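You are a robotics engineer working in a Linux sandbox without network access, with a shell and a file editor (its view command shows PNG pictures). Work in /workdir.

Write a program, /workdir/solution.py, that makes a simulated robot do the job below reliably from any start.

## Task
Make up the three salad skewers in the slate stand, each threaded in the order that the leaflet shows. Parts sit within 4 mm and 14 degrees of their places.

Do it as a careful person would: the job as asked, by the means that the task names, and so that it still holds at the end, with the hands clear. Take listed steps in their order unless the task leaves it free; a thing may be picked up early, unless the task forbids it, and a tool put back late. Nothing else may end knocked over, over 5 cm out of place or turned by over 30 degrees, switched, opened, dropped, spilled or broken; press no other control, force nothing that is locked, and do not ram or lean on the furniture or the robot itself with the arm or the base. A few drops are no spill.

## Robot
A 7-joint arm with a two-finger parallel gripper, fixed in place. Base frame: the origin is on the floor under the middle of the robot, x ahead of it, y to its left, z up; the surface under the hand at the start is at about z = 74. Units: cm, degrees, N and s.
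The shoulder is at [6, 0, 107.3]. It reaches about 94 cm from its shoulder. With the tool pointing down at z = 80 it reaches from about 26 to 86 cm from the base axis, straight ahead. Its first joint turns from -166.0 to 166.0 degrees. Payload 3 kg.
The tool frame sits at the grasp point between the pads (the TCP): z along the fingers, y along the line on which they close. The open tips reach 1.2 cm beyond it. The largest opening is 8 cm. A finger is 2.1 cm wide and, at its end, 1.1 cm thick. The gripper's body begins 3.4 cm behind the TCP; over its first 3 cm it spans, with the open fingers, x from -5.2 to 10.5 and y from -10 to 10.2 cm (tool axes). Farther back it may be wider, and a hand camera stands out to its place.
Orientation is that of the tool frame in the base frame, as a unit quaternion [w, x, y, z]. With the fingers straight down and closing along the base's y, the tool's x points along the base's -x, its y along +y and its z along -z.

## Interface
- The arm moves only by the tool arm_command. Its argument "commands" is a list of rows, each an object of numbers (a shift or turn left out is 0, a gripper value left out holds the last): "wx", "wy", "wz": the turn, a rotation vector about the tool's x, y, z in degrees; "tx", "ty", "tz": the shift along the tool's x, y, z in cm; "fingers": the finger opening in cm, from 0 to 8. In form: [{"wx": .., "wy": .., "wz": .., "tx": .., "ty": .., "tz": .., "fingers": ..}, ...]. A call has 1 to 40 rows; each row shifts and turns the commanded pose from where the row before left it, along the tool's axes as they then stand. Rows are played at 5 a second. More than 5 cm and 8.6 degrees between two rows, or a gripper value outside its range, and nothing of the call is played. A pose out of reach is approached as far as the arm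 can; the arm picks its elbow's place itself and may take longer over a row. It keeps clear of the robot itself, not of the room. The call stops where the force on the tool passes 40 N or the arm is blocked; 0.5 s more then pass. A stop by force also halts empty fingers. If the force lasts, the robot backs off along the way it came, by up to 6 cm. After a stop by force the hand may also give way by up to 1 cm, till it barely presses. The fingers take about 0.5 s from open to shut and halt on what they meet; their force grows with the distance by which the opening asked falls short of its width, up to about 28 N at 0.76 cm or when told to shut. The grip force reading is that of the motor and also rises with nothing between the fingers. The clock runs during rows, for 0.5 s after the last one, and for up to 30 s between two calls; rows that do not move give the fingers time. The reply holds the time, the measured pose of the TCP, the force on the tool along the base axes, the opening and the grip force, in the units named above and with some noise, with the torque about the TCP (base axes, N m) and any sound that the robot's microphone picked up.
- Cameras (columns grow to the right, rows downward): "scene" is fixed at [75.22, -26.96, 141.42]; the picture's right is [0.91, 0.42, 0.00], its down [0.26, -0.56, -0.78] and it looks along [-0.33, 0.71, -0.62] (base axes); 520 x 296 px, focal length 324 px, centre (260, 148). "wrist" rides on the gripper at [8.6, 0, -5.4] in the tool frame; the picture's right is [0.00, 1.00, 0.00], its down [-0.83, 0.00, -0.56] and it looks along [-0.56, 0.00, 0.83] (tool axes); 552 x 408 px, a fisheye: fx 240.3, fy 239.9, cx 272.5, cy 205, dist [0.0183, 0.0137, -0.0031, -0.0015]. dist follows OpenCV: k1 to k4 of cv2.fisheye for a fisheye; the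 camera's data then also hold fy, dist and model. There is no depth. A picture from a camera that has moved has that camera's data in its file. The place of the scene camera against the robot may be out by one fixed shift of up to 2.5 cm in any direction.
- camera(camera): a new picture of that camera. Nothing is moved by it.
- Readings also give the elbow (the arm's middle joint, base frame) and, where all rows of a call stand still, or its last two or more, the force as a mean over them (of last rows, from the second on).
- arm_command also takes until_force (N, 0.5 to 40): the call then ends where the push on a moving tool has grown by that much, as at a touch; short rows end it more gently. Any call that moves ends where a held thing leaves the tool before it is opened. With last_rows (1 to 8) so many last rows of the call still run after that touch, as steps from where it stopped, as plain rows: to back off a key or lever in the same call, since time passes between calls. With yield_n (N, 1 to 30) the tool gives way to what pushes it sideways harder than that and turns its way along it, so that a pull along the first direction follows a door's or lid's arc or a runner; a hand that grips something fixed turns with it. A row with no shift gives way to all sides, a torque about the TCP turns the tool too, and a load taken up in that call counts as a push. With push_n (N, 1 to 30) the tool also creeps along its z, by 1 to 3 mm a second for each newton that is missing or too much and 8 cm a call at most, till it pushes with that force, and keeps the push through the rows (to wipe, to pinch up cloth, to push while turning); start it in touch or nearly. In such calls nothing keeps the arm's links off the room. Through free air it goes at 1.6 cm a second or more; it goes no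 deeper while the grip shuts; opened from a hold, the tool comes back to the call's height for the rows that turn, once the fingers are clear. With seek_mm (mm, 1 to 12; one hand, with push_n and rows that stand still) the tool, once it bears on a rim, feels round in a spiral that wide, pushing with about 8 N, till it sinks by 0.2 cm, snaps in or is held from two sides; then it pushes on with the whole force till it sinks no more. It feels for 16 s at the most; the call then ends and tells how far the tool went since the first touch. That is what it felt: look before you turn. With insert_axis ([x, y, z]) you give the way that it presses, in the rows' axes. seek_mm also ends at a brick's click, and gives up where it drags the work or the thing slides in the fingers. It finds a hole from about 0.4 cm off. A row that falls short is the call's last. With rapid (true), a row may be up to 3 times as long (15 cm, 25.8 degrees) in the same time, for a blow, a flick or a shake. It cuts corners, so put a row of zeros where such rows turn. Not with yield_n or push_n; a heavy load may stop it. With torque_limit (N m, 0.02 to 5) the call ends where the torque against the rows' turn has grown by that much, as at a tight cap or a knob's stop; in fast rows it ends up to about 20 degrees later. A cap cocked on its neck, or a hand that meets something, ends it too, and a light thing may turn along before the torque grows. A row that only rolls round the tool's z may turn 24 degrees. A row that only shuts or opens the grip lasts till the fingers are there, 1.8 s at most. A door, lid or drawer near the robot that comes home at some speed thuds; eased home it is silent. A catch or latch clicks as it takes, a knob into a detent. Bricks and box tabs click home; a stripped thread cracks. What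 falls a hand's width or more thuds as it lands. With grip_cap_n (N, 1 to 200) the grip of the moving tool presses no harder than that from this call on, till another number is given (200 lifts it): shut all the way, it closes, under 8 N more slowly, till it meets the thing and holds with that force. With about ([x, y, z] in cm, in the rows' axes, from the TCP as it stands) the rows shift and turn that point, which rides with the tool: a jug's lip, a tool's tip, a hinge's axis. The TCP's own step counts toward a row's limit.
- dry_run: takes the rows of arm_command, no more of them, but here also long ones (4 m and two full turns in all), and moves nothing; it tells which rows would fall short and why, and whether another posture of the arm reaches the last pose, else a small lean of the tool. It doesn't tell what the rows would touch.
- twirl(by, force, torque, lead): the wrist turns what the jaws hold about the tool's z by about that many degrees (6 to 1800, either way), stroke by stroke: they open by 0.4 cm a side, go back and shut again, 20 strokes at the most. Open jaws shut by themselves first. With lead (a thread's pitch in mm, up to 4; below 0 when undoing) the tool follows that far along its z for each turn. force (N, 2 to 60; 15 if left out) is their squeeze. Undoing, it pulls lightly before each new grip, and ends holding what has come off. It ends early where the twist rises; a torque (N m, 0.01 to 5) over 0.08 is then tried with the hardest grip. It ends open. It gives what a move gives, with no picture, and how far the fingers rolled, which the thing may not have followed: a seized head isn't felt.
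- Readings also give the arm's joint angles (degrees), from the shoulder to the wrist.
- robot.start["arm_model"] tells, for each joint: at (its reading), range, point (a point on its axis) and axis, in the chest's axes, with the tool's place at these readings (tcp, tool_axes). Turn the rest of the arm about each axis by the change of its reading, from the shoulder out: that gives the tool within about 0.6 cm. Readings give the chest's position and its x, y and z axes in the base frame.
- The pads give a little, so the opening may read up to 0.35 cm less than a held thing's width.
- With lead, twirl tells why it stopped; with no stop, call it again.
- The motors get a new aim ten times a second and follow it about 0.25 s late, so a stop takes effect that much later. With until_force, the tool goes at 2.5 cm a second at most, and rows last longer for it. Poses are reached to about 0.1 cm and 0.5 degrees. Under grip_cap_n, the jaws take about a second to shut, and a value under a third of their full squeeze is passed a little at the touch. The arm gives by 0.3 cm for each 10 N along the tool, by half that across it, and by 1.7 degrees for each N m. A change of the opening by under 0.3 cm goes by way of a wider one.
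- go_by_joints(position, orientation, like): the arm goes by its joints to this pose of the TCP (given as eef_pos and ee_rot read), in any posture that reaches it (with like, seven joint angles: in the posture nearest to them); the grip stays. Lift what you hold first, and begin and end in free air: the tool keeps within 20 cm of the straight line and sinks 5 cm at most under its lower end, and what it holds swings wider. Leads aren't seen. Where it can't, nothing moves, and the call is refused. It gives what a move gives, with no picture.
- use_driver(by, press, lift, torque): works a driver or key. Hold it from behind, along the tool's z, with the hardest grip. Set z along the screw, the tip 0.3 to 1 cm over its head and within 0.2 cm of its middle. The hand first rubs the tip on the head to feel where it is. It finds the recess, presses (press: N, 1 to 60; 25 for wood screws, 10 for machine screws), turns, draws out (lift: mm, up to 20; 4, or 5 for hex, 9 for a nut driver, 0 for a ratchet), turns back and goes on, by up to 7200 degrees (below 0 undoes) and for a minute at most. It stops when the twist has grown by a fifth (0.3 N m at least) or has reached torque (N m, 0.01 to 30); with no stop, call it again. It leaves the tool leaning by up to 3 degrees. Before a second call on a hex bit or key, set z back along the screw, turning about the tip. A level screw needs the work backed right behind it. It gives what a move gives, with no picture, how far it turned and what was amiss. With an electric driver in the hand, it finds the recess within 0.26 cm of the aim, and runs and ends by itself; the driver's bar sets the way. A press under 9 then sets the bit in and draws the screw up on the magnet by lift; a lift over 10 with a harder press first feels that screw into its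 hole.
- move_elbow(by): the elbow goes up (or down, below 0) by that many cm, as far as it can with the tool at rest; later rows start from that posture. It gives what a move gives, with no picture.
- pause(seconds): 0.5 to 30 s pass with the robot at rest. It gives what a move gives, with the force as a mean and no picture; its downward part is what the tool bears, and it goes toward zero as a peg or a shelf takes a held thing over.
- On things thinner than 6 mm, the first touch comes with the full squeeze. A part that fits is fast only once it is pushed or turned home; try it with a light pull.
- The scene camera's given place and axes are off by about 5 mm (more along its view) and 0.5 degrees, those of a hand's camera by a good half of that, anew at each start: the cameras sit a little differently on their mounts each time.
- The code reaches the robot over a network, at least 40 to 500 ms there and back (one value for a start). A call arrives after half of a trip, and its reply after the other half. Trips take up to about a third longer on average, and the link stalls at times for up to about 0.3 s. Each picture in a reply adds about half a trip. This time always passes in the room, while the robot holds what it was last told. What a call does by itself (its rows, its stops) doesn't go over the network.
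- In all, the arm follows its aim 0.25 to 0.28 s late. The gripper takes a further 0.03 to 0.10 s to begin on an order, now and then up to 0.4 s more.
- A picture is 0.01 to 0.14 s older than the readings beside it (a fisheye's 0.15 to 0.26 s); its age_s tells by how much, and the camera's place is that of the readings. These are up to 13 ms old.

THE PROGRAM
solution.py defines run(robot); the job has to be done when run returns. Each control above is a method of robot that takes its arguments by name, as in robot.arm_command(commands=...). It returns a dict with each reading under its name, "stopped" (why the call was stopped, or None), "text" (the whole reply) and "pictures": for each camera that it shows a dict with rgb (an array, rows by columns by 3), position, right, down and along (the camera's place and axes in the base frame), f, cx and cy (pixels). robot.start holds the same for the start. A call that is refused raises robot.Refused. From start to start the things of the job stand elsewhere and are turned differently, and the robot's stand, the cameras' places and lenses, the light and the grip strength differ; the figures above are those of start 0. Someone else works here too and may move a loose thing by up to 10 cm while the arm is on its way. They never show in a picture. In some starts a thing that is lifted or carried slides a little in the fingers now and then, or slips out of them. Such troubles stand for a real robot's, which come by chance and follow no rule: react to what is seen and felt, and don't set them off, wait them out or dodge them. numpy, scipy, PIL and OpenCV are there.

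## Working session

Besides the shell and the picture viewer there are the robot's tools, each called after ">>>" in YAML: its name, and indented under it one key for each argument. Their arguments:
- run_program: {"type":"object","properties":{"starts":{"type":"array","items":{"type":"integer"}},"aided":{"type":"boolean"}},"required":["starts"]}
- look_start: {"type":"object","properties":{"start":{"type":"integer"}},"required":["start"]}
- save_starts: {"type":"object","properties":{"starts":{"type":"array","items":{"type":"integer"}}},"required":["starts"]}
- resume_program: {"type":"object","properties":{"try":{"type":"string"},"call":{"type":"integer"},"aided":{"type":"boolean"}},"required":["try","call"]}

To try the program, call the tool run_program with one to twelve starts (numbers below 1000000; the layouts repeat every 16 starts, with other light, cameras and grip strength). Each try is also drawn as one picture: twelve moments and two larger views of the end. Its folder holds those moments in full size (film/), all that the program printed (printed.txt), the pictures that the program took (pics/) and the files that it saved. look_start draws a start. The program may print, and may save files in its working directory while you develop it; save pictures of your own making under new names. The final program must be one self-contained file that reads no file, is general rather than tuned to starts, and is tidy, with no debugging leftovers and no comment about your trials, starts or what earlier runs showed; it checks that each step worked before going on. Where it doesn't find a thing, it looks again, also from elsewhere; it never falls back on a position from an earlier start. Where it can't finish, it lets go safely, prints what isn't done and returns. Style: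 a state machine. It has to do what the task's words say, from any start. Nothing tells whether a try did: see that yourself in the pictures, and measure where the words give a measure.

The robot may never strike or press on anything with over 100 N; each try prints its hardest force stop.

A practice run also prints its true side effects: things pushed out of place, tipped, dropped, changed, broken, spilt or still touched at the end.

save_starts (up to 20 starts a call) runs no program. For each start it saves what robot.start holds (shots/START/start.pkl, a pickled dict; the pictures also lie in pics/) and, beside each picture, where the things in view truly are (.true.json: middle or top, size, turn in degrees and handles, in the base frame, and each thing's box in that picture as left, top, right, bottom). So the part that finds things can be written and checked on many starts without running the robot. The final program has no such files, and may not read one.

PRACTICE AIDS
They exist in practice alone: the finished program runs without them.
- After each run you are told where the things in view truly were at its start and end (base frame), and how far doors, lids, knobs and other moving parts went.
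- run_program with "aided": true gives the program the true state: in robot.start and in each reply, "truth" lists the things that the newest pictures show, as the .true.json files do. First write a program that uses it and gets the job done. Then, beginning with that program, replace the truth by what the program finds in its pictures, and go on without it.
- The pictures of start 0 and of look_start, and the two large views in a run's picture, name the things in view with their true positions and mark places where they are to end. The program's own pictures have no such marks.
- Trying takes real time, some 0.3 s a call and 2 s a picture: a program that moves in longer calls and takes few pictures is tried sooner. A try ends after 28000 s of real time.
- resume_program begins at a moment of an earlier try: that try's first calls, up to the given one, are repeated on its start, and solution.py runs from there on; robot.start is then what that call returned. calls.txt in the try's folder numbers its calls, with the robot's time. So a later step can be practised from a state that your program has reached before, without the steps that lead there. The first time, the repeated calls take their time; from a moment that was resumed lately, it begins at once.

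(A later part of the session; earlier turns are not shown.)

```bash
cd /workdir; cat src/g_job.py
```

```text
# ---------------------------------------------------------------- the job

FOOD_GRIP = 10                      # N
TOUCH = 2.5                         # N
EMPTY_GAP = 0.08                    # fingers that shut further hold nothing
MOST_LEAN = 0.25                    # of a finished skewer's top piece from its socket
MOST_TWIST = 8.0                    # of a threaded cube from square to the stand
MOST_TROUBLES = 10                  # on the way to one skewer or piece
MOST_STATES = 400
STAND_LOOKS = ((-80, 0, 25.5), (-40, -30, 25), (0, -25, 25), (70, -10, 25), (130, 0, 25.5))    # yaw, pitch, distance
SURVEY_LOOKS = ((-19, 0, 97, 70, 0), (-22, 4, 97, 0, 0), (-14, -3, 97, 0, 0), (0, 8, 100, 0, -10),
                (16, -2, 100, 0, 0), (18, 12, 100, 0, -10), (34, 10, 100, 0, -10), (34, -4, 100, 0, 0),
                (46, 4, 100, 0, -10))                           # along and across the stand, z, yaw, pitch
WORK_MIDDLE, WORK_HALF = (15, 13), (50, 29)                     # along and across the stand
SEARCH_COLUMNS, SEARCH_ROWS = range(-28, 57, 12), range(-11, 26, 12)
SOCKET_SEARCH = ((0, 0, 0), (0.15, 0, 0), (-0.15, 0, 0), (0, 0.14, 0), (0, -0.14, 0), (0, 0, 0), (0.15, 0.14, 0),
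                 (0.15, -0.14, 0), (-0.15, 0.14, 0), (-0.15, -0.14, 0), (0.3, 0, 0), (-0.3, 0, 0), (0, 0.28, 0),
                 (0, -0.28, 0), (0, 0, 10), (0, 0, -10), (0, 0, 20), (0, 0, -20), (0.45, 0, 0), (-0.45, 0, 0))
BORE_SEARCH = ((0, 0, 0), (0.17, 0, 0), (-0.17, 0, 0), (0, 0.15, 0), (0, -0.15, 0), (0.34, 0, 0),
               (-0.34, 0, 0))                                   # both: shift ahead, shift to the left, twist
ROD_IN_VIEW = np.array([1.5, 0.0, 4.5])                         # a tip's place in the tool frame for a look


class Job:
    """A state machine: each state is a method that gives the next state, or raises Trouble."""

    def __init__(self, robot):
        self.robot = robot
        self.arm = Arm(robot)
        self.scene = Scene()
        self.socket = 0             # that is worked on
        self.target = None          # the piece that is worked on
        self.held = None            # a piece or a skewer, in the tool frame
        self.put_pitch = 0.0        # at which the held piece can be set down
        self.slot = None            # of the holder, from which the held skewer came
        self.lost = None            # where a skewer left the fingers, till it is found
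        self.searched = False       # closely, since the last survey
        self.troubles = 0

    def run(self):
        state = self.find_stand
        for _ in range(MOST_STATES):
            try:
                state = state()
            except (Trouble, self.robot.Refused, ValueError, cv2.error) as trouble:     # the last two: a fit broke down
                print(f"{state.__name__}: {trouble}")
                self.troubles += 1
                state = self.recover
            if state is None or self.troubles > MOST_TROUBLES + (3 if self.held else 0):
                break
        self.finish()

    # ------------------------------------------------------------ moving and looking

    def go(self, goals, above=0.0, openings=None):
        """Go to the first of these poses that the arm can reach, or stop above it; gives its index."""
        arm = self.arm
        arm.raise_elbow()
        for index, goal in enumerate(goals):
            opening = None if openings is None else openings[index]
            load = finger_points(arm.gap, opening or arm.gap)
            if self.held:
                load = np.vstack([load, self.held.balls()])
            way = route(arm.pose, raised(goal, above), self.scene.solids(), load)
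            if way and arm.can_follow(way + [goal]):
                arm.follow(way, opening=opening)
                return index
        raise Trouble("no free way for the arm")

    def look_from(self, goals):
        self.go(goals, openings=None if self.held else [8.0] * len(goals))
        return self.arm.look()

    def free_poses(self, poses, extra_cost=0.0):
        return poses[ranked(poses, strain(poses, self.arm.pose, self.scene.solids()) + extra_cost)]

    def rod_views(self, skewer, row_yaw, pitches, variation):
        """Two views of a standing skewer: first slantwise, then square to its row."""
        for sides in (np.array([35, 145, 215, 325]) + variation, np.array([90, 270])):
            yaw, pitch = combinations(row_yaw + sides, np.array(pitches, float))
            wanted = pose_with(ROD_IN_VIEW, skewer.tip, yaw, pitch)
            poses = within_reach(wanted)
            cost = np.abs(pitch) / 15 + norm(poses - wanted) + np.abs(wrap(yaw - azimuth(poses))) / 100
            yield self.look_from(self.free_poses(poses, cost))

    def look_at_rod(self, skewer, row_yaw, stack=(), pitches=(0, -15, 15)):
        """Measure a standing skewer with a stack of pieces on it; gives it, or None, and the last view."""
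        bare_from = HANDLE_LENGTH + 0.4 + sum(piece.kind.height for piece in stack)
        stacked = [piece.solid() for pieces in self.scene.stacks for piece in pieces]
        for variation in (0, -25):
            views, screens = [], []
            for view in self.rod_views(skewer, row_yaw, pitches, variation):
                views.append(view)
                screens.append(stacked + ([self.arm.in_world(self.held).solid()] if self.held else []))
            measured = measure_skewer(views, skewer, bare_from, screens) or skewer_through(views, skewer, stack)
            if measured:
                break
        return measured, views[-1]

    def lower(self, depth, step):
        """Go down till the hand rests on something; gives how far it went."""
        start = self.arm.position[2]
        for _ in range(5):
            z = self.arm.position[2]
            rest = z - (start - depth)
            if rest < 0.2:
                break
            self.arm.shift(-rest * UP, step, until_force=TOUCH)
            if z - self.arm.position[2] < 0.12:
                break
        return start - self.arm.position[2]

    def lower_to(self, goal, step):
        """Go down to a pose from above it; gives how far short of it the hand stays."""
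        self.arm.trim(at_height(goal, self.arm.position[2]), within=0.08)
        depth = self.arm.position[2] - goal[2]
        return depth - self.lower(depth, step)

    def feel_in(self, point, target, pitch, hops, hover, depth, enough):
        """Lower a point of the held thing onto a target, hop by hop, till it sinks in; tells whether it did."""
        yaw = self.arm.pose[3]
        for ahead, left, twist in hops:
            aim = target + hover * UP + ahead * heading(yaw) + left * heading(yaw + 90)
            self.arm.follow([pose_with(point, aim, yaw + twist, pitch)], step=1.0)
            self.arm.trim(aim, point)
            sunk = self.lower(hover + depth, 0.17) - hover
            LOG("feel", float(ahead), float(left), float(twist), sunk, depth)
            if sunk > enough:
                self.arm.trim(at_height(aim, self.arm.place(point)[2]), point, within=0.1)
                return True
            self.lift(sunk + hover)
            if sunk < -0.7:
                raise Trouble("the held thing touches too early")
        return False

    def pinch_standing(self, skewer):
        yaw, pitch, depth = combinations(bearing(skewer.axes[:, 0]) + ROD_FACETS, np.arange(-35, 11, 5.0), (2.6, 2.1, 1.6))
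        poses = pose_with(np.zeros(3), skewer.point(SKEWER_LENGTH - depth[:, None]), yaw, pitch)
        poses = self.free_poses(poses, np.abs(pitch) / 10 - 3 * depth)
        goal = poses[self.go(poses, above=4.0, openings=[2.0] * len(poses))]
        if self.lower_to(goal, 0.5) > 0.4:
            raise Trouble("the hand met something over the skewer")
        self.arm.trim(goal[:3])
        self.arm.grip(0.0)

    def pull_out(self, skewer):
        if not EMPTY_GAP < self.arm.gap < 0.6:
            raise Trouble("the fingers missed the skewer")
        self.held = self.arm.in_hand(skewer)
        self.lift(6.5)

    def hover_skewer(self, slot, may_have_slid=True):
        """Bring the held skewer upright over a slot, with its handle along it; gives the hand's pitch."""
        if may_have_slid:
            beside = [upright_poses(self.held, slot.point(0, side), slot.yaw) for side in (1.8, -1.8)]
            self.go(self.free_poses(np.vstack(beside)), above=6.0)
            self.feel_slide(slot.top[2])
        self.go(self.free_poses(upright_poses(self.held, slot.top, slot.yaw)), above=6.0)
        return upright_pitch(self.held.axes[:, 2])

    def feel_slide(self, level):
        """Touch down on a level surface to learn how far the skewer has slid in the fingers."""
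        sunk = self.lower(self.arm.place(self.held.foot)[2] - level + 1.5, 0.17)
        slide = self.arm.place(self.held.foot)[2] - level
        LOG("slide", float(slide))
        self.held = replace(self.held, middle=self.held.middle - slide * self.held.axes[:, 2])
        self.lift(sunk)

    def stick_in(self, slot, pitch):
        if not self.feel_in(self.held.foot, slot.top, pitch, SOCKET_SEARCH, 3.0, slot.top[2] - FOOT_Z, enough=1.1):
            raise Trouble("the handle doesn't find its slot")
        self.let_go(2.5, TIP_Z + 3 - self.arm.position[2])

    def lift(self, height):
        self.arm.follow([raised(self.arm.pose, height)], step=1.5)

    def let_go(self, opening, height):
        if self.arm.gap < EMPTY_GAP:
            raise Trouble("the fingers are empty")
        self.arm.grip(opening, FOOD_GRIP)
        self.held = None
        self.lift(height)

    # ------------------------------------------------------------ states: finding the things

    def wide_views(self):
        yield self.arm.look()
        yield View(self.robot.camera(camera="scene")["pictures"]["scene"])
        for yaw in (45, 70, 20, 95, -5, -30, -55, -80):
            yield self.look_from([pose(at_height(45 * heading(yaw), CLEAR_Z), yaw)])

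    def find_stand(self):
        z = COUNTER_Z + PLATE_HEIGHT
        for guess in filter(None, (find_stand(view, z) for view in self.wide_views())):
            views = [self.look_from([looking_at(guess.top, guess.yaw + 90, 0, 30 + self.troubles)])]
            stand = find_stand(views[0], z)
            if stand:
                break
        else:
            raise Trouble("the stand doesn't show")
        front = stand.yaw + 90 + 5 * self.troubles
        for yaw, pitch, distance in STAND_LOOKS:
            views.append(self.look_from([looking_at(stand.top, front + yaw, pitch, distance)]))
        result = calibrate(views, stand)
        if not result:
            raise Trouble("the stand's sockets don't show plainly")
        self.arm.mount, self.scene.stand = result
        return self.survey

    def survey(self):
        scene, stand = self.scene, self.scene.stand
        front = stand.yaw + 90 + 5 * self.troubles
        views = [self.look_from([within_reach(unwound(pose(at_height(stand.point(u, v), z), front + yaw, pitch)))])
                 for u, v, z, yaw, pitch in SURVEY_LOOKS]
        if None in scene.planted:
            scene.holder = find_block(views[:4], stand.point(-23, 5), stand.yaw + 90, (14, 14, 90), HOLDER_SIZE)
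            scene.spare = [Skewer.standing(scene.holder.point(k * HOLDER_PITCH), scene.holder.along)
                           for k in (-1, 0, 1) if scene.holder]
        scene.leaflet = find_leaflet(views[1:2] + views[3:6], stand.point(9, 29), stand.yaw) or scene.leaflet
        scene.board = find_block(views[2:], stand.point(33, 4), stand.yaw, (13, 13, 30), BOARD_SIZE) or scene.board
        if not scene.is_mapped():
            raise Trouble("the holder, the leaflet or the board doesn't show")
        scene.loose, self.searched = scene.spot(views, stand.point(*WORK_MIDDLE), WORK_HALF), False
        LOG("survey", [(piece.name[:3], round(float(piece.doubt), 2)) for piece in scene.loose])
        return self.choose

    def close_survey(self):
        """Views from low over all of the counter that the arm can reach."""
        scene, views = self.scene, []
        for row, v in enumerate(SEARCH_ROWS):
            for u in SEARCH_COLUMNS[::(-1) ** row]:
                place = scene.stand.point(u + self.troubles, v)
                place[2] = floor_height(place, scene.platforms()) + 1.0
                with contextlib.suppress(Trouble):
                    views.append(self.look_from(lookouts(scene, self.arm.pose, place, views[-1:])))
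        if not views:
            raise Trouble("the hand can't get near the counter")
        return views

    def search(self):
        scene, lacking = self.scene, self.scene.lacking()
        seen = scene.spot(self.close_survey(), scene.stand.point(*WORK_MIDDLE), WORK_HALF, perched=True)
        LOG("search", dict(lacking), [(piece.name[:3], piece.middle, round(float(piece.doubt), 2)) for piece in seen])
        seen = [piece for piece in seen if piece.name in lacking or not is_perched(piece)]
        scene.loose = seen + [old for old in scene.likely() if all(norm(old.middle - new.middle) > 1.5 for new in seen)]
        self.searched = True
        return self.choose

    def choose(self):
        scene = self.scene
        if self.lost is not None and None in scene.planted and (self.troubles < 4 or not scene.spare):
            return self.find_skewer
        if scene.lacking() and not self.searched:
            return self.search
        cramped = [piece for piece in scene.likely() if scene.is_cramped(piece) and not piece.tries]
        if cramped and not any(scene.planted) and self.troubles < 4:
            self.target = cramped[0]        # goes onto the board before any skewer is in the way
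            return self.find_piece
        if None in scene.planted:
            self.socket = scene.planted.index(None)
            return self.take_skewer
        last = scene.stacks[self.socket][-1:]
        if last and abs(scene.twist(last[0])) > MOST_TWIST and last[0].tries < 5:
            return self.square_cube
        heights = [len(stack) for stack in scene.stacks]
        if min(heights) < len(LAYERS):
            self.socket = heights.index(min(heights))
            name = LAYERS[min(heights)][self.socket]
            candidates = [piece for piece in scene.loose if piece.name == name]
            if not candidates:
                raise Trouble(f"no {name} is in sight")
            self.target = min(candidates, key=lambda piece: piece.doubt + 0.2 * piece.tries - 0.4 * is_perched(piece))
            if self.target.tries and self.troubles > 2:
                self.target = scene.neighbour(self.target) or self.target       # goes onto the board to make room
            return self.find_piece
        if False in scene.approved:
            self.socket = scene.approved.index(False)
            return self.inspect
        return None

    # ------------------------------------------------------------ states: a skewer

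    def take_skewer(self):
        scene = self.scene
        if not scene.spare:
< truncated lines 288-328 >
...    self.troubles = 0
        return self.choose

    # ------------------------------------------------------------ states: a skewer that has fallen

    def find_skewer(self):
        """Look round where a skewer left the fingers, from high enough to pass over it if it has landed upright."""
        scene, place = self.scene, at_height(self.lost, COUNTER_Z)
        views = [self.look_from([looking_at(place, yaw + 5 * self.troubles, -10, 31)])
                 for yaw in azimuth(place) + np.arange(-80, 170, 60)]
        LOG("ring", place)
        for guess in spot_skewers(views, place, scene.platforms(), scene.clutter())[:4]:
            with contextlib.suppress(Trouble):
                return self.look_at_fallen(guess)
        raise Trouble("the fallen skewer doesn't show")

    def look_at_fallen(self, guess):
        scene, views = self.scene, []
        scene.fallen = guess
        while len(views) < 3:
            views.append(self.look_from(lookouts(scene, self.arm.pose, guess.point(5.0), views)))
        scene.fallen = measure_fallen(views, guess, scene.platforms(), scene.clutter())
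        LOG("near", scene.fallen and scene.fallen.middle, scene.fallen and scene.fallen.axes[:, 2])
        if not scene.fallen:
            raise Trouble("no skewer shows there")
        return self.take_standing if scene.fallen.is_upright else self.take_lying

    def take_standing(self):
        scene, skewer = self.scene, self.scene.fallen
        in_socket = norm(skewer.foot - at_height(scene.socket(self.socket).top, FOOT_Z)) < 1.3
        if in_socket or any(norm((skewer.middle - scene.holder.point(k * HOLDER_PITCH))[:2]) < 0.6 for k in (-1, 0, 1)):
            self.lost = scene.fallen = None
            return self.check_skewer if in_socket else self.survey
        foot = at_height(skewer.point(SKEWER_LENGTH - 3.5), skewer.foot[2])
        skewer = Skewer.between(foot, foot + SKEWER_LENGTH * UP, skewer.axes[:, 0])
        self.pinch_standing(skewer)
        self.pull_out(skewer)
        self.lost = scene.fallen = None
        return self.replant_skewer

    def take_lying(self):
        arm, scene, skewer = self.arm, self.scene, self.scene.fallen
        options = skewer_grasps(scene, arm.pose, skewer)
        grasp = options[self.go([g.pose for g in options], above=3.0, openings=[g.opening for g in options])]
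        LOG("pick", grasp.pose, grasp.opening, grasp.put_pitch, float((grasp.pose[:3] - skewer.foot) @ skewer.axes[:, 2]))
        if self.lower_to(raised(grasp.pose, -0.25), 0.2) > 0.65:
            scene.bumps.append(grasp.pose)
            raise Trouble("the fingers met something beside the skewer")
        held = arm.in_hand(skewer)
        arm.grip(0.0)
        LOG("gap", arm.gap, arm.position)
        if not EMPTY_GAP < arm.gap < HANDLE_WIDTH + 0.2:
            scene.bumps.append(grasp.pose)
            arm.grip(grasp.opening)
            raise Trouble("the fingers missed the skewer")
        self.held, self.lost, scene.fallen = held, None, None
        self.lift(3.0)
        return self.replant_skewer if np.isnan(grasp.put_pitch) else self.lay_skewer

    def lay_skewer(self):
        """Over the board's edge there is room under the rod for a firm pinch from a slant."""
        arm, scene = self.arm, self.scene
        poses = laying_poses(scene, arm.pose, self.held)
        goal = poses[self.go(poses, above=3.0)]
        LOG("lay", goal)
        if self.lower_to(goal, 0.25) > 1.0:
            scene.bumps.append(goal)
            raise Trouble("the board isn't clear there")
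        skewer = arm.in_world(self.held)
        self.lost = skewer.middle
        self.let_go(2.0, 4.0)
        self.troubles += 1
        return self.look_at_fallen(replace(skewer, middle=at_height(skewer.middle, scene.board.top[2] + ROD_RADIUS)))

    def replant_skewer(self):
        """Any vacant socket will do: the one at which the slanted hand has most room."""
        scene = self.scene
        self.socket = min(scene.vacant(), key=lambda index: planting_strain(scene, self.arm.pose, self.held, index))
        socket = scene.socket(self.socket)
        self.stick_in(socket, self.hover_skewer(socket))
        return self.check_skewer

    # ------------------------------------------------------------ states: a piece

    def is_due(self, piece):
        """Whether a piece is of the kind that is to be threaded now."""
        return all(self.scene.planted) and piece.name == LAYERS[len(self.scene.stacks[self.socket])][self.socket]

    def find_piece(self):
        scene, guess = self.scene, self.target
        guess.tries += 1
        views = []
        for count in (2, 4):
            while len(views) < count:
                views.append(self.look_from(lookouts(scene, self.arm.pose, guess.middle, views)))
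            seen = scene.spot(views, guess.middle, (12, 12), is_perched(guess))
            near = [piece for piece in seen if piece.name == guess.name and norm(piece.middle - guess.middle) < 2]
            piece = near and measure_upright(views, guess.name, near[0].middle)
            if piece or not near:
                break
        else:
            piece = measure_tilted(views, guess.name, near[0].middle)
        scene.note(seen, guess)
        if not near or not piece and near[0].doubt > 0.25:
            scene.loose.remove(guess)
            LOG("gone", guess.name, guess.middle, near and near[0].doubt)
            return self.choose
        if not piece:
            raise Trouble(f"can't tell how the {guess.name} lies")
        guess.middle, guess.axes, guess.doubt = scene.rested(piece), piece.axes, 0.0
        scene.make_room(guess)
        LOG("piece", guess.name, guess.middle, guess.tilt, len(views), bore_evidence(views, piece))
        return self.take_piece

    def take_piece(self):
        arm, scene, piece = self.arm, self.scene, self.target
        options = grasps(scene, arm.pose, piece)
        grasp = options[self.go([g.pose for g in options], above=4.0, openings=[g.opening for g in options])]
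        LOG("grasp", grasp.pose, grasp.opening, grasp.put_pitch)
        view = arm.look()
        if outline_match(view, piece, edge_pixels(view, piece, 0.35), within=5) < 0.3:
            scene.bumps.append(grasp.pose)
            raise Trouble(f"the {piece.name} doesn't show where it was")
        if self.lower_to(grasp.pose, 0.4) > 0.3:
            scene.bumps.append(grasp.pose)
            raise Trouble(f"the fingers met something beside the {piece.name}")
        held = arm.in_hand(piece)
        arm.grip(0.0, FOOD_GRIP)
        if not (-0.5 if grasp.square else -1.4) < arm.gap - held.width(np.eye(3)[1]) < 0.3 or arm.gap < 0.8:
            arm.grip(grasp.opening, FOOD_GRIP)
            raise Trouble(f"the fingers missed the {piece.name}")
        self.held, self.put_pitch = held, grasp.put_pitch
        scene.loose.remove(piece)
        self.lift(3.0)
        return self.thread if np.isnan(grasp.put_pitch) and self.is_due(piece) else self.set_down

    def set_down(self):
        arm, scene = self.arm, self.scene
        pitch = upright_pitch(self.held.bore) if np.isnan(self.put_pitch) else self.put_pitch
        poses = resting_poses(scene, arm.pose, self.held, pitch)
        goal = poses[self.go(poses, above=3.0)]
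        LOG("put", goal)
        if self.lower_to(goal, 0.25) > 1.0:
            scene.loose.append(replace(arm.in_world(self.held), middle=at_height(goal, scene.board.top[2] + 1)))
            raise Trouble("the board isn't clear there")
        self.target = arm.in_world(self.held)
        scene.loose.append(self.target)
        self.let_go(arm.gap + 1.5, 4.0)
        if self.target.tries > 6:
            raise Trouble(f"the {self.target.name} won't stand upright")
        return self.find_piece if self.is_due(self.target) else self.choose

    def thread(self):
        arm, scene, socket = self.arm, self.scene, self.socket
        name, height = self.held.name, self.held.kind.height
        skewer, view = self.look_at_rod(scene.planted[socket], scene.stand.yaw, scene.stacks[socket],
                                        pitches=[upright_pitch(self.held.bore)])
        held = measure_held(view.relative_to(arm.position, arm.axes), self.held)
        if not skewer or not held:
            raise Trouble(f"the rod or the held {name} doesn't show")
        LOG("rod", skewer.tip - scene.socket(socket).top, "held", self.held.middle, held.middle - self.held.middle, np.degrees(Rotation.from_matrix(held.axes @ self.held.axes.T).as_rotvec()))
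        scene.planted[socket], self.held = skewer, held
        mouth, pitch = held.middle + held.bore * height / 2, upright_pitch(held.bore)
        depth = threading_depth(scene, pose_with(mouth, skewer.tip, arm.pose[3], pitch), scene.seat(socket, name))
        if not self.feel_in(mouth, skewer.tip, pitch, BORE_SEARCH, 1.3, depth, enough=height):
            raise Trouble(f"the tip doesn't find the bore of the {name}")
        self.target = held
        self.let_go(arm.gap + 2.0, TIP_Z + 4 - arm.position[2])
        return self.check_piece

    def check_piece(self):
        scene = self.scene
        seat = scene.seat(self.socket, self.target.name)
        views = [self.arm.look()]
        if coverage(views[0], seat) < 0.5 or self.troubles:
            views = list(self.rod_views(scene.planted[self.socket], scene.stand.yaw, (0, -15, 15), 0))
        LOG("check", np.array([coverage(view, seat) for view in views]))
        if min(coverage(view, seat) for view in views) < 0.45:
            raise Trouble(f"the {seat.name} isn't on its skewer")
        scene.stacks[self.socket].append(measure_cube(views[-1], seat) if seat.kind.shape == "cube" else seat)
        LOG("twist", float(scene.twist(scene.stacks[self.socket][-1])))
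        self.troubles = 0
        return self.choose

    def square_cube(self):
        """Pinch a cube that has spun on its way down the rod, so that the pads turn it square again."""
        arm, scene, stack = self.arm, self.scene, self.scene.stacks[self.socket]
        stack[-1].tries += 1
        poses, above = squaring_poses(scene, arm.pose, stack[-1]), TIP_Z + 2 - stack[-1].middle[2]
        goal = poses[self.go(poses, above, openings=[4.5] * len(poses))]
        LOG("square", goal, goal[:3] - stack[-1].middle, float(wrist_bend(goal)), arm.joints)
        if self.lower_to(goal, 0.4) > 0.3:
            scene.bumps.append(goal)
            raise Trouble("the hand met something beside the skewer")
        arm.grip(0.0, FOOD_GRIP / 2)
        LOG("pinched", arm.gap, arm.joints, arm.look() and "")
        self.let_go(4.5, above)
        arm.untwist()
        *_, view = self.rod_views(scene.planted[self.socket], scene.stand.yaw, (0, -15, 15), 0)
        stack[-1] = measure_cube(view, stack[-1])
        LOG("squared", float(scene.twist(stack[-1])))
        return self.choose

    # ------------------------------------------------------------ states: a finished skewer

    def inspect(self):
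        """The top piece is at its height only if all below it are there, and over the socket only if the rod is upright."""
        scene, socket = self.scene, self.scene.socket(self.socket)
        top, skewer = scene.stacks[self.socket][-1], scene.planted[self.socket]
        views = list(self.rod_views(skewer, socket.yaw, (0, -15, 15), -10 * (self.troubles % 3)))
        top = measure_upright(views, top.name, top.middle, with_bore=False)
        if not top or abs(top.middle[2] - scene.stacks[self.socket][-1].middle[2]) > 0.5:
            raise Trouble("the top piece isn't at its height")
        lean = (top.middle - socket.top) @ socket.across
        LOG("inspect", top.name, float((top.middle - socket.top) @ socket.along), float(lean), float(top.middle[2] - scene.stacks[self.socket][-1].middle[2]))
        if abs(lean) > MOST_LEAN + 0.03 * self.troubles:
            self.troubles += 1
            return self.straighten
        scene.approved[self.socket] = True
        self.troubles = 0
        return self.choose

    def straighten(self):
        """Pinch the tip of a skewer that leans in its socket, so that it stands on its handle again."""
        socket = self.scene.socket(self.socket)
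        tip = at_height(socket.top, TIP_Z - 0.2)
        poses = self.free_poses(pose_with(np.zeros(3), tip, socket.yaw + ROD_FACETS, 0.0))
        goal = poses[self.go(poses, above=3.5, openings=[3.5] * len(poses))]
        if self.lower_to(goal, 0.4) > 0.4:
            raise Trouble("the hand met something over the skewer")
        self.arm.trim(goal[:3])
        self.arm.grip(0.0, FOOD_GRIP / 2)
        self.let_go(2.5, 4.0)
        return self.inspect

    # ------------------------------------------------------------ after a trouble, and the end

    def recover(self):
        arm, scene = self.arm, self.scene
        arm.play([{"tx": 0.0}] * 5)
        slipped, drop = self.held if arm.gap < EMPTY_GAP else None, arm.position
        if slipped or not self.held and arm.gap < 1:
            self.held = None
            arm.grip(2.5)
        arm.rise(TIP_Z + 4)
        arm.untwist()
        over_rod = all(scene.planted) and norm((arm.position - scene.planted[self.socket].tip)[:2]) < 2
        if isinstance(slipped, Piece) and over_rod:
            self.target = slipped           # it may have fallen onto its skewer
            return self.check_piece
        if isinstance(slipped, Skewer):
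            self.lost = drop
            return self.find_skewer
        if isinstance(self.held, Skewer):
            if PITCHES[0] - 1 < level_pitch(self.held) < PITCHES[-1] + 1:
                return self.lay_skewer
            return self.plant_skewer if self.troubles % 2 else self.return_skewer
        if self.held:
            return self.set_down
        if not scene.stand:
            return self.find_stand
        return self.survey if slipped or self.troubles % 2 == 0 or not scene.is_mapped() else self.choose

    def finish(self):
        with contextlib.suppress(Trouble, self.robot.Refused):
            if self.held:
                self.lower(self.arm.position[2] - COUNTER_Z, 0.5)
                self.arm.grip(min(self.arm.gap + 2.0, 8.0))
            self.arm.rise(CLEAR_Z)
        for index, side in enumerate(("left", "middle", "right")):
            missing = ["the skewer"] * (not self.scene.planted[index])
            missing += [layer[index] for layer in LAYERS[len(self.scene.stacks[index]):]]
            if missing:
                print(f"Not done: the {side} socket lacks {', '.join(missing)}.")
            elif not self.scene.approved[index]:
                print(f"Not done: the {side} skewer could not be confirmed complete and upright.")
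            elif any(abs(self.scene.twist(piece)) > 1.5 * MOST_TWIST for piece in self.scene.stacks[index]):
                print(f"Not done: the cheese on the {side} skewer isn't square to the stand.")
            else:
                print(f"The {side} skewer is made up.")


def run(robot):
    Job(robot).run()
```

```bash
cd /workdir; cat dev.py | head -60; cat rec.py; sed -n 285,332p src/g_job.py
```

```text
import sys,glob,json,pickle,os
_src=''.join(open(f).read() for f in sorted(glob.glob('/workdir/src/*.py')))
open('/tmp/sol_mod.py','w').write(_src); sys.path.insert(0,'/tmp')
import sol_mod as S
from sol_mod import *
from tile import tile
np.set_printoptions(precision=2,suppress=True,linewidth=170)
def loadview(path,mount=None):
    p=json.load(open(path.replace('.png','.json')));p['rgb']=cv2.imread(path)[...,::-1].copy();return View(p,mount)
def bgr(I): return np.clip(I[...,::-1],0,255).astype(np.uint8).copy()
def dataset(s):
    d=pickle.load(open('/workdir/cache.pkl','rb'))[s]
    return [loadview(f,d['mount']) for f in d['files'][1:]],Block(d['top'],d['yaw'],STAND_SIZE),d['truth']
def closeups():
    out=[]
    for d in sorted(glob.glob('/workdir/runs/011_*')+glob.glob('/workdir/runs/012_*')):
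        m=pickle.load(open(d+'/meta.pkl','rb')); L=pickle.load(open(d+'/log.pkl','rb'))
        T=[t for n,k,rep in L for t in rep.get('truth') or []]
        names=dict(zip([i for i,l in enumerate(L) if l[0] in('start','camera')],sorted(glob.glob(d+'/pi[cx]*/*_wrist.png'),key=lambda f:int(os.path.basename(f).split('_')[0]))))
        blocks=[Block(t,y,s) for (t,y),s in zip(m['blocks'],(STAND_SIZE,BOARD_SIZE,HOLDER_SIZE))]
        if d.endswith('start5'): blocks[1].top=blocks[1].top+4.2*blocks[1].across
        for name,c,files in m['meta']:
            t=min((t for t in T if name in t['name']),key=lambda t:norm(np.array(t['centre'])-c))
            if norm(np.array(t['centre'])-c)>2: t=None
            out.append(dict(dir=d,name=name,c=c,files=[names[f] for f in files],truth=t,mount=m['mount'],blocks=blocks))
    return out
def draw_piece(w,p,edge=None,half=45,size=210):
    u,v=w.project(p.middle).astype(int); I=np.pad(w.rgb,((60,60),(60,60),(0,0)))[v-half+60:v+half+60,u-half+60:u+half+60]
    if p.name=='olive': I=255*(I/255)**.6
    k=size/(2*half); I=cv2.resize(bgr(I),(size,size),interpolation=cv2.INTER_CUBIC); f=lambda q:((q-[u-half,v-half]+.5)*k-.5)
    cv2.polylines(I,[(cv2.convexHull(f(w.project(p.surface())).astype(np.float32))*16).astype(np.int32)],True,(255,255,0),1,cv2.LINE_AA,4)
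    m,n,fc=facing_end(w,p); cv2.circle(I,tuple((f(w.project(m))*16).astype(int)),30,(255,0,255),-1,cv2.LINE_AA,4)
    if edge is not None:
        for e in edge: cv2.circle(I,tuple(f(e).round().astype(int)),1,(0,0,0),-1)
    return I
def sheet(ims,cols,path='/workdir/v/o.png'):
    ims=list(ims)
    while len(ims)%cols: ims.append(ims[0]*0)
    cv2.imwrite(path,np.vstack([np.hstack(ims[i:i+cols]) for i in range(0,len(ims),cols)]))
import re
class Run:
    def __init__(s,d):
        if not os.path.isdir(d): d=sorted(glob.glob(f'/workdir/runs/{d}'))[-1]
        s.d=d; s.L=pickle.load(open(d+'/log.pkl','rb')); m=pickle.load(open(d+'/meta.pkl','rb')); s.mount=m['mount']
        s.stand,s.board,s.holder=[b and Block(*b,z) for b,z in zip(m['blocks'],(STAND_SIZE,BOARD_SIZE,HOLDER_SIZE))]
        idx=[i for i,l in enumerate(s.L) if l[0]=='start' or l[0]=='camera' and l[1]['camera']=='wrist']
        s.files=dict(zip(idx,sorted(glob.glob(d+'/pi[cx]*/*_wrist.png'),key=lambda f:int(os.path.basename(f).split('_')[0]))))
        s.lines=[(int(re.match(r'\[(\d+)',l).group(1)),l.split('] ',1)[1].strip()) for l in open(d+'/dbg.txt') if l.startswith('[')]
    def reading(s,i):
        while 'eef_pos' not in s.L[i][2]: i-=1
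        return s.L[i][2]
    def arm(s,i):
        a=Arm.__new__(Arm); a.read(s.reading(i)); return a
    def pic(s,i,back=0):
        return [k for k in s.files if k<=i][-1-back]
    def view(s,i,back=0):
        k=s.pic(i,back); v=loadview(s.files[k],s.mount); v.gap=s.reading(k)['finger_gap']; return v
    def truth(s,i):
        while not s.L[i][2].get('truth'): i-=1
        return s.L[i][2]['truth']


import pickle as _pickle
class Recorder:
    def __init__(s, robot):
        s._r=robot; s.start=robot.start; s.Refused=robot.Refused; s.log=[('start',{},s._strip(robot.start))]; s.truth=robot.start.get('truth'); s.last=robot.start
    def _strip(s,rep):
        return dict(rep)
    def __getattr__(s,name):
        f=getattr(s._r,name)
        def call(**k):
            rep=f(**k); s.log.append((name,k,s._strip(rep))); s.last=rep
            if rep.get('truth') is not None: s.truth=rep['truth']
            return rep
        return call
    def save(s):
        out=[]
        for n,k,rep in s.log:
            rep=dict(rep); rep['pictures']={c:{a:b for a,b in p.items() if a!='rgb'} for c,p in (rep.get('pictures') or {}).items()}
            out.append((n,k,rep))
        _pickle.dump(out,open('log.pkl','wb'))
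    def take_skewer(self):
        scene = self.scene
        if not scene.spare:
            self.lost = scene.holder.top
            raise Trouble("no skewer shows in the holder")
        guess = min(scene.spare, key=lambda skewer: norm(skewer.tip - SHOULDER))
        seen, _ = self.look_at_rod(guess, scene.holder.yaw)
        if not seen:
            scene.spare.remove(guess)
            return self.choose
        skewer = Skewer.standing(seen.point(SKEWER_LENGTH - 3.5), scene.holder.along)    # the pads will set it upright
        self.pinch_standing(skewer)
        scene.spare.remove(guess)
        self.slot = replace(scene.holder, top=at_height(skewer.foot, scene.holder.top[2]))
        self.pull_out(skewer)
        return self.plant_skewer

    def plant_skewer(self):
        arm, socket = self.arm, self.scene.socket(self.socket)
        pitch = self.hover_skewer(socket, self.troubles > 0)
        view = arm.look()
        pixel = plate_pixel(view, self.scene.stand, self.socket)
        if pixel is None or norm(view.on_level(pixel, socket.top[2]) - socket.top) > 0.3:
            raise Trouble("the socket isn't where it was")
        held = measure_held_skewer(view.relative_to(arm.position, arm.axes), self.held)
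        if not held:
            raise Trouble("the held skewer doesn't show")
        LOG("skewer", self.held.foot, held.foot - self.held.foot, held.tip - self.held.tip)
        self.held = held
        self.stick_in(socket, pitch)
        return self.check_skewer

    def return_skewer(self):
        self.stick_in(self.slot, self.hover_skewer(self.slot))
        return self.survey if any(self.scene.planted) else self.find_stand

    def check_skewer(self):
        scene = self.scene
        scene.planted[self.socket] = Skewer.standing(scene.socket(self.socket).top, scene.stand.along)
        scene.planted[self.socket], _ = self.look_at_rod(scene.planted[self.socket], scene.stand.yaw)
        if not scene.planted[self.socket]:
            self.lost = scene.socket(self.socket).top
            raise Trouble("the skewer doesn't stand in its socket")
        self.troubles = 0
        return self.choose

    # ------------------------------------------------------------ states: a skewer that has fallen
```

```bash
cd /workdir; cat src/e_arm.py; sed -n '/^def skewer_grasps/,/^def laying_poses/p' src/f_plan.py
```

```text
# ---------------------------------------------------------------- poses, reach and clearance
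# A pose is (x, y, z, yaw, pitch): the fingers point down, the hand camera looks towards yaw,
# and pitch leans the fingers that way. Arrays of poses have one pose in a row.

SHOULDER = np.array([6.0, 0.0, 107.3])
UPPER_ARM, FOREARM = 32.7, 39.3
WRIST_BACK, WRIST_ASIDE = 20.7, 8.8
NEAREST, REACH, FULL_STRETCH = 24.0, 70.5, 72.0     # from the shoulder to the wrist
YAW_RANGE = (-95.0, 185.0)          # counted from the direction in which the arm points
CLEAR_Z = COUNTER_Z + 30.0          # at which the hand is above all things
CAMERA_PLACE = np.array([8.6, 0.0, -5.4])
CAMERA_SIGHT = unit([-0.56, 0.0, 0.83])

BODY_BALLS = np.array(                                                  # x, y, z and radius in the tool frame
    [(0, y, -7.5, 5.3) for y in (-5.7, 5.7)] + [(0, y, -6.7, 3.3) for y in (-1.5, 0, 1.5)]      # housing
    + [(x, y, -4.4, 1.0) for x in (-1.2, 1.2) for y in (-9, -1.5, 0, 1.5, 9)]                   # its face
    + [(x, 0, z, 1.8) for x in (4, 6.3, 8.8) for z in (-5.6, -8.0)]                             # camera
    + [(-3.6, y, z, 1.8) for y in (-0.7, 0.7) for z in (-5.4, -7.5)]                            # box on its back
    + [(x, -7.5, -13, 2.6) for x in (-1.3, 1.3)] + [(0, 8.5, -11.3, 2.0)]                       # handle and plug
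    + [(0, 0, z, 4.7) for z in (-12, -16, -20)])                                                # last link


def pose(position, yaw, pitch=0.0):
    position = np.asarray(position, float)
    angles = [np.broadcast_to(a, position.shape[:-1])[..., None] for a in (yaw, pitch)]
    return np.concatenate([position, *angles], -1)


def raised(poses, height):
    return poses + height * np.eye(5)[2]


def tool_axes(yaw, pitch):
    yaw, pitch = np.broadcast_arrays(np.asarray(yaw, float), np.radians(pitch))
    y = heading(yaw + 90)
    z = heading(yaw) * np.sin(pitch)[..., None] - UP * np.cos(pitch)[..., None]
    return np.stack([np.cross(y, z), y, z], -1)


def pose_with(point, target, yaw, pitch):
    """The poses that bring a point of the tool frame to a target."""
    offset = (tool_axes(yaw, pitch) @ np.asarray(point, float)[..., None])[..., 0]
    return unwound(pose(target - offset, yaw, pitch))


def azimuth(poses):
    return np.degrees(np.arctan2(poses[..., 1] - SHOULDER[1], poses[..., 0] - SHOULDER[0]))


def unwound(poses):
    """The same poses, with the yaw at which the last joint is nearest the middle of its range."""
    middle = azimuth(poses) + np.mean(YAW_RANGE)
    return pose(poses[..., :3], middle + wrap(poses[..., 3] - middle), poses[..., 4])


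def wrist_of(poses):
    """The wrist's place, and the forearm's dip below the level, with the elbow up."""
    z = tool_axes(poses[..., 3], poses[..., 4])[..., 2]
    flange = poses[..., :3] - WRIST_BACK * z
    inward = -heading(azimuth(flange))
    wrist = flange + WRIST_ASIDE * unit(inward - z * (inward * z).sum(-1, keepdims=True))
    length = norm(wrist - SHOULDER)
    cosine = (FOREARM ** 2 + length ** 2 - UPPER_ARM ** 2) / (2 * FOREARM * length)
    dip = np.arccos(np.clip(cosine, -1, 1)) + np.arcsin((SHOULDER - wrist)[..., 2] / length)
    return wrist, np.degrees(dip) + 12


def stretch(poses):
    return norm(wrist_of(poses)[0] - SHOULDER)


def wrist_bend(poses):
    """The angle by which the hand points further down than the forearm; the wrist can flip over near 0."""
    wrist, dip = wrist_of(poses)
    z = tool_axes(poses[..., 3], poses[..., 4])[..., 2]
    return np.degrees(np.arctan2(-z[..., 2], (z * heading(azimuth(wrist))).sum(-1))) - dip


def reachable(poses):
    length, turned = stretch(poses), poses[..., 3] - azimuth(poses)
    return ((length > NEAREST) & (length < FULL_STRETCH) & (wrist_bend(poses) > 3)
            & (turned > YAW_RANGE[0]) & (turned < YAW_RANGE[1]))


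def within_reach(poses, slack=1.5):
    """The same poses, moved in or out if they are at or beyond an end of the arm's reach."""
    length = stretch(poses)
    excess = length - np.clip(length, NEAREST + slack, REACH - slack)
    return pose(poses[..., :3] - 1.05 * excess[..., None] * heading(azimuth(poses)), poses[..., 3], poses[..., 4])


def looking_at(target, yaw, pitch, distance):
    return within_reach(pose_with(CAMERA_PLACE + distance * CAMERA_SIGHT, target, yaw, pitch))


def finger_points(*openings):
    """Points on the fingers, as balls without a radius; each opening may be an array."""
    thickness = {1.2: 1.1, 0.0: 1.6, -1.0: 2.1, -2.3: 2.65}
    shut = np.array([(x, side * out * thick, z, 0.0) for side in (-1, 1) for x in (-1.05, 0, 1.05)
                     for z, thick in thickness.items() for out in (0.001, 1)])
    apart = np.sign(shut) * [0, 0.5, 0, 0]
    return np.concatenate([shut + apart * np.asarray(opening)[..., None, None] for opening in openings], -2)


def ball_clearance(centres, radii, solids, floor=COUNTER_Z):
    room = centres[..., 2] - floor - radii
    low, high = centres.reshape(-1, 3).min(0), centres.reshape(-1, 3).max(0)
    for solid in solids:
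        if solid.distance((low + high) / 2) < norm(high - low) / 2 + np.max(radii) + 3:
            room = np.minimum(room, solid.distance(centres) - radii)
    return room.min(-1)


def tool_clearance(poses, balls, solids, floor=COUNTER_Z):
    """The least distance from balls (x, y, z, radius) of the tool frame to the floor and the solids."""
    centres = poses[:, None, :3] + balls[..., :3] @ tool_axes(poses[:, 3], poses[:, 4]).transpose(0, 2, 1)
    return ball_clearance(centres, balls[..., 3], solids, floor)


def forearm_balls(poses):
    """Centres for the wrist and the forearm's shell on its left; both swing round the hand as the elbow drifts."""
    z = tool_axes(poses[:, 3], poses[:, 4])[..., 2]
    wrist, dip = wrist_of(poses)
    flange, dip = poses[:, :3] - WRIST_BACK * z, np.radians(dip)[:, None]
    inward = unit(wrist - flange)
    root = wrist + 24 * (UP * np.sin(dip) - heading(azimuth(wrist)) * np.cos(dip))
    lean = np.arcsin((z * heading(azimuth(wrist) + 90)).sum(-1, keepdims=True))
    centres = []
    for swing in 0.8 * lean + np.radians([-25, 0, 25])[:, None, None]:
        offset = inward * np.cos(swing) + np.cross(z, inward) * np.sin(swing)
        for left, back in itertools.product((0, 5, 10), (0, 0.25, 0.5)):
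            centres.append((1 - back) * (flange + WRIST_ASIDE * offset + left * np.cross(z, offset)) + back * root)
    return np.stack(centres, 1)


def body_clearance(poses, solids):
    """The same as tool_clearance for the gripper's body, the camera, the wrist and the forearm."""
    return np.minimum(tool_clearance(poses, BODY_BALLS, solids), ball_clearance(forearm_balls(poses), 5.3, solids))


def poses_between(a, b, step, turn_step):
    """Poses from a (left out) to b; the first and the last step are short."""
    n = int(np.ceil(max(norm((b - a)[:3]) / step, norm((b - a)[3:]) / turn_step, 1e-6)))
    shares = np.r_[0.5, np.ones(n - 1), 0.5] if n > 1 else np.ones(1)
    return a + (b - a) * (np.cumsum(shares) / shares.sum())[:, None]


# ---------------------------------------------------------------- the robot

class Trouble(Exception):
    """A step did not work out."""


class Arm:
    def __init__(self, robot):
        self.robot = robot
        self.mount = np.zeros(6)
        self.read(robot.start)

    def read(self, reply):
        w, x, y, z = reply["ee_rot"]
        self.position = np.array(reply["eef_pos"], float)
        self.axes = Rotation.from_quat([x, y, z, w]).as_matrix()
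        self.gap = reply["finger_gap"]
        self.joints = np.array(reply["joint angles"], float)
        expected = azimuth(self.position) - self.joints[6]
        yaw = expected + wrap(bearing(self.axes[:, 1]) - 90 - expected)
        pitch = np.degrees(np.arctan2(self.axes[:, 2] @ heading(yaw), -self.axes[2, 2]))
        self.pose = pose(self.position, yaw, pitch)

    def play(self, rows, **options):
        """Play rows; gives the reason if they were stopped."""
        for first in range(0, len(rows), 40):
            reply = self.robot.arm_command(commands=rows[first:first + 40], **options)
            self.read(reply)
            if reply["stopped"]:
                return reply["stopped"]
        return None

    def rows_along(self, way, step=4.6, turn_step=8.0):
        rows, position, axes = [], self.position, self.axes
        for a, b in zip([self.pose, *way], way):
            for p in poses_between(a, b, step, turn_step):
                next_axes = tool_axes(p[3], p[4])
                spin = np.degrees(Rotation.from_matrix(axes.T @ next_axes).as_rotvec())
                spin *= min(1.0, 1.06 * turn_step / (norm(spin) + 1e-9))
                values = np.r_[(p[:3] - position) @ axes, spin]
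                rows.append(dict(zip(("tx", "ty", "tz", "wx", "wy", "wz"), map(float, values))))
                position, axes = p[:3], axes @ turn(spin)
        return rows

    def follow(self, way, step=4.6, opening=None):
        rows = self.rows_along(way, step) + [{"tx": 0.0}] * 2
        if opening is not None:
            rows[0]["fingers"] = float(opening)
        stopped = self.play(rows)
        if stopped:
            raise Trouble(f"a move was stopped: {stopped}")
        if norm((self.pose - way[-1]) / [1.5, 1.5, 1.5, 3, 3]) > 1:
            raise Trouble("a move fell short")

    def can_follow(self, way):
        return "would fall short" not in self.robot.dry_run(commands=self.rows_along(way, 15.0, 25.0)[:40])

    def shift(self, by, step=2.0, **options):
        """Go straight without turning; gives the reason if it was stopped."""
        n = int(np.ceil(norm(by) / step + 1e-6))
        row = dict(zip(("tx", "ty", "tz"), map(float, by @ self.axes / n)))
        return self.play([row] * n, **options)

    def rise(self, z):
        """Go straight up to a height, as far as the arm can."""
        if self.position[2] < z:
            self.shift((z - self.position[2]) * UP)

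    def raise_elbow(self):
        """Bring the elbow back on top if it has swung aside."""
        if abs(self.joints[2]) > 25:
            with contextlib.suppress(self.robot.Refused):
                self.read(self.robot.move_elbow(by=20))

    def untwist(self):
        """Take up the plain posture, high over the counter, if the wrist or the shoulder has flipped over."""
        if max(abs(self.joints[2]), abs(self.joints[4])) > 100:
            self.rise(CLEAR_Z)
            yaw = float(azimuth(self.pose))
            x, y, z, w = Rotation.from_matrix(tool_axes(yaw, 0.0)).as_quat().tolist()
            self.read(self.robot.go_by_joints(position=at_height(SHOULDER + 42 * heading(yaw), CLEAR_Z).tolist(),
                                              orientation=[w, x, y, z], like=[yaw, -15, 0, 140, 0, 55, 0]))

    def place(self, point):
        """Where a point of the tool frame is now."""
        return self.position + self.axes @ point

    def in_world(self, thing):
        return moved(thing, self.position, self.axes)

    def in_hand(self, thing):
        """A thing in the tool frame, centred between the fingers."""
        middle = (thing.middle - self.position) @ self.axes
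        return replace(thing, middle=middle * [1, 0, 1], axes=self.axes.T @ thing.axes)

    def trim(self, target, point=np.zeros(3), within=0.05):
        """Bring a point of the tool frame exactly to a target close by."""
        for _ in range(7):
            error = target - self.place(point)
            if norm(error[:2]) < within and abs(error[2]) < 2 * within:
                return
            if self.shift(error, 0.5):
                raise Trouble("the hand met something")

    def grip(self, opening, force=200):
        self.play([{"fingers": float(opening)}, {"tx": 0.0}, {"tx": 0.0}], grip_cap_n=force)

    def look(self):
        return View(self.robot.camera(camera="wrist")["pictures"]["wrist"], self.mount, self.gap)
def skewer_grasps(scene, here, skewer):
    """Ways to pinch a lying skewer, best first: to stick it into a socket, or only to lay it on the board."""
    yaw, pitch, length, bite, play = combinations(bearing(skewer.axes[:, 2]) + np.array([0, 180]), PITCHES,
                                                  (1.5, 2.5, *np.arange(5.5, 12.6)), (1.2, 0.7, ROD_RADIUS), (1.5, 0.7))
    width = np.where(length < HANDLE_LENGTH, HANDLE_WIDTH, 2 * ROD_RADIUS)
    poses = unwound(pose(skewer.point(length[:, None]) + (fingertip_drop(pitch) - bite)[:, None] * UP, yaw, pitch))
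    fingers = finger_points(width, width + play)
    aside = tool_clearance(poses, fingers, scene.things(without=skewer), floor=0.0)
    under = tool_clearance(poses, fingers, [scene.board.solid(np.array([0.5, 0.5, 0.0]))])
    cost = (strain(poses, here, scene.solids()) + scene.shyness(poses) + 3 * ramp(aside, 1.0, 0.0) - 3 * bite - play
            + 10 * (length < HANDLE_LENGTH))
    on_top = (bite == ROD_RADIUS) & (floor_height(poses[:, :3], scene.platforms(), 1.0) > scene.board.top[2])
    cost[(aside < np.where(on_top, -0.35, -0.05)) | (under < -0.01)] = np.inf
    puts = np.zeros(len(cost))
    for i in np.flatnonzero(np.isfinite(cost)):
        axes = tool_axes(yaw[i], pitch[i])
        held = moved(skewer, -poses[i, :3] @ axes, axes.T)
        puts[i] = level_pitch(held)
        laying = 30 + abs(puts[i]) / 5 + abs(length[i] - 9.5) / 2 if PITCHES[0] <= puts[i] <= PITCHES[-1] else np.inf
        is_firm = bite[i] > ROD_RADIUS and abs(skewer.axes[2, 2]) < 0.01 and length[i] > ON_BOARD + 1
        strains = [planting_strain(scene, poses[i], held, index) for index in scene.vacant() if is_firm]
        direct = min(strains, default=np.inf) + abs(length[i] - 11.5) / 2
        cost[i] += min(direct, laying)
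        puts[i] = np.nan if direct < laying else puts[i]
    return [Grasp(poses[i], width[i] + play[i], puts[i], True) for i in ranked(poses, cost)]


def laying_poses(scene, here, held):
```

```bash
cd /workdir; cat runs/052_start617/printed.txt | head -70; grep -n -i "force" runs/052_start617/calls.txt | head
```

```text
[102] plant_skewer: a move was stopped: injected slip 1
[139] take_lying: the fingers missed the skewer 2
PLANTED
```

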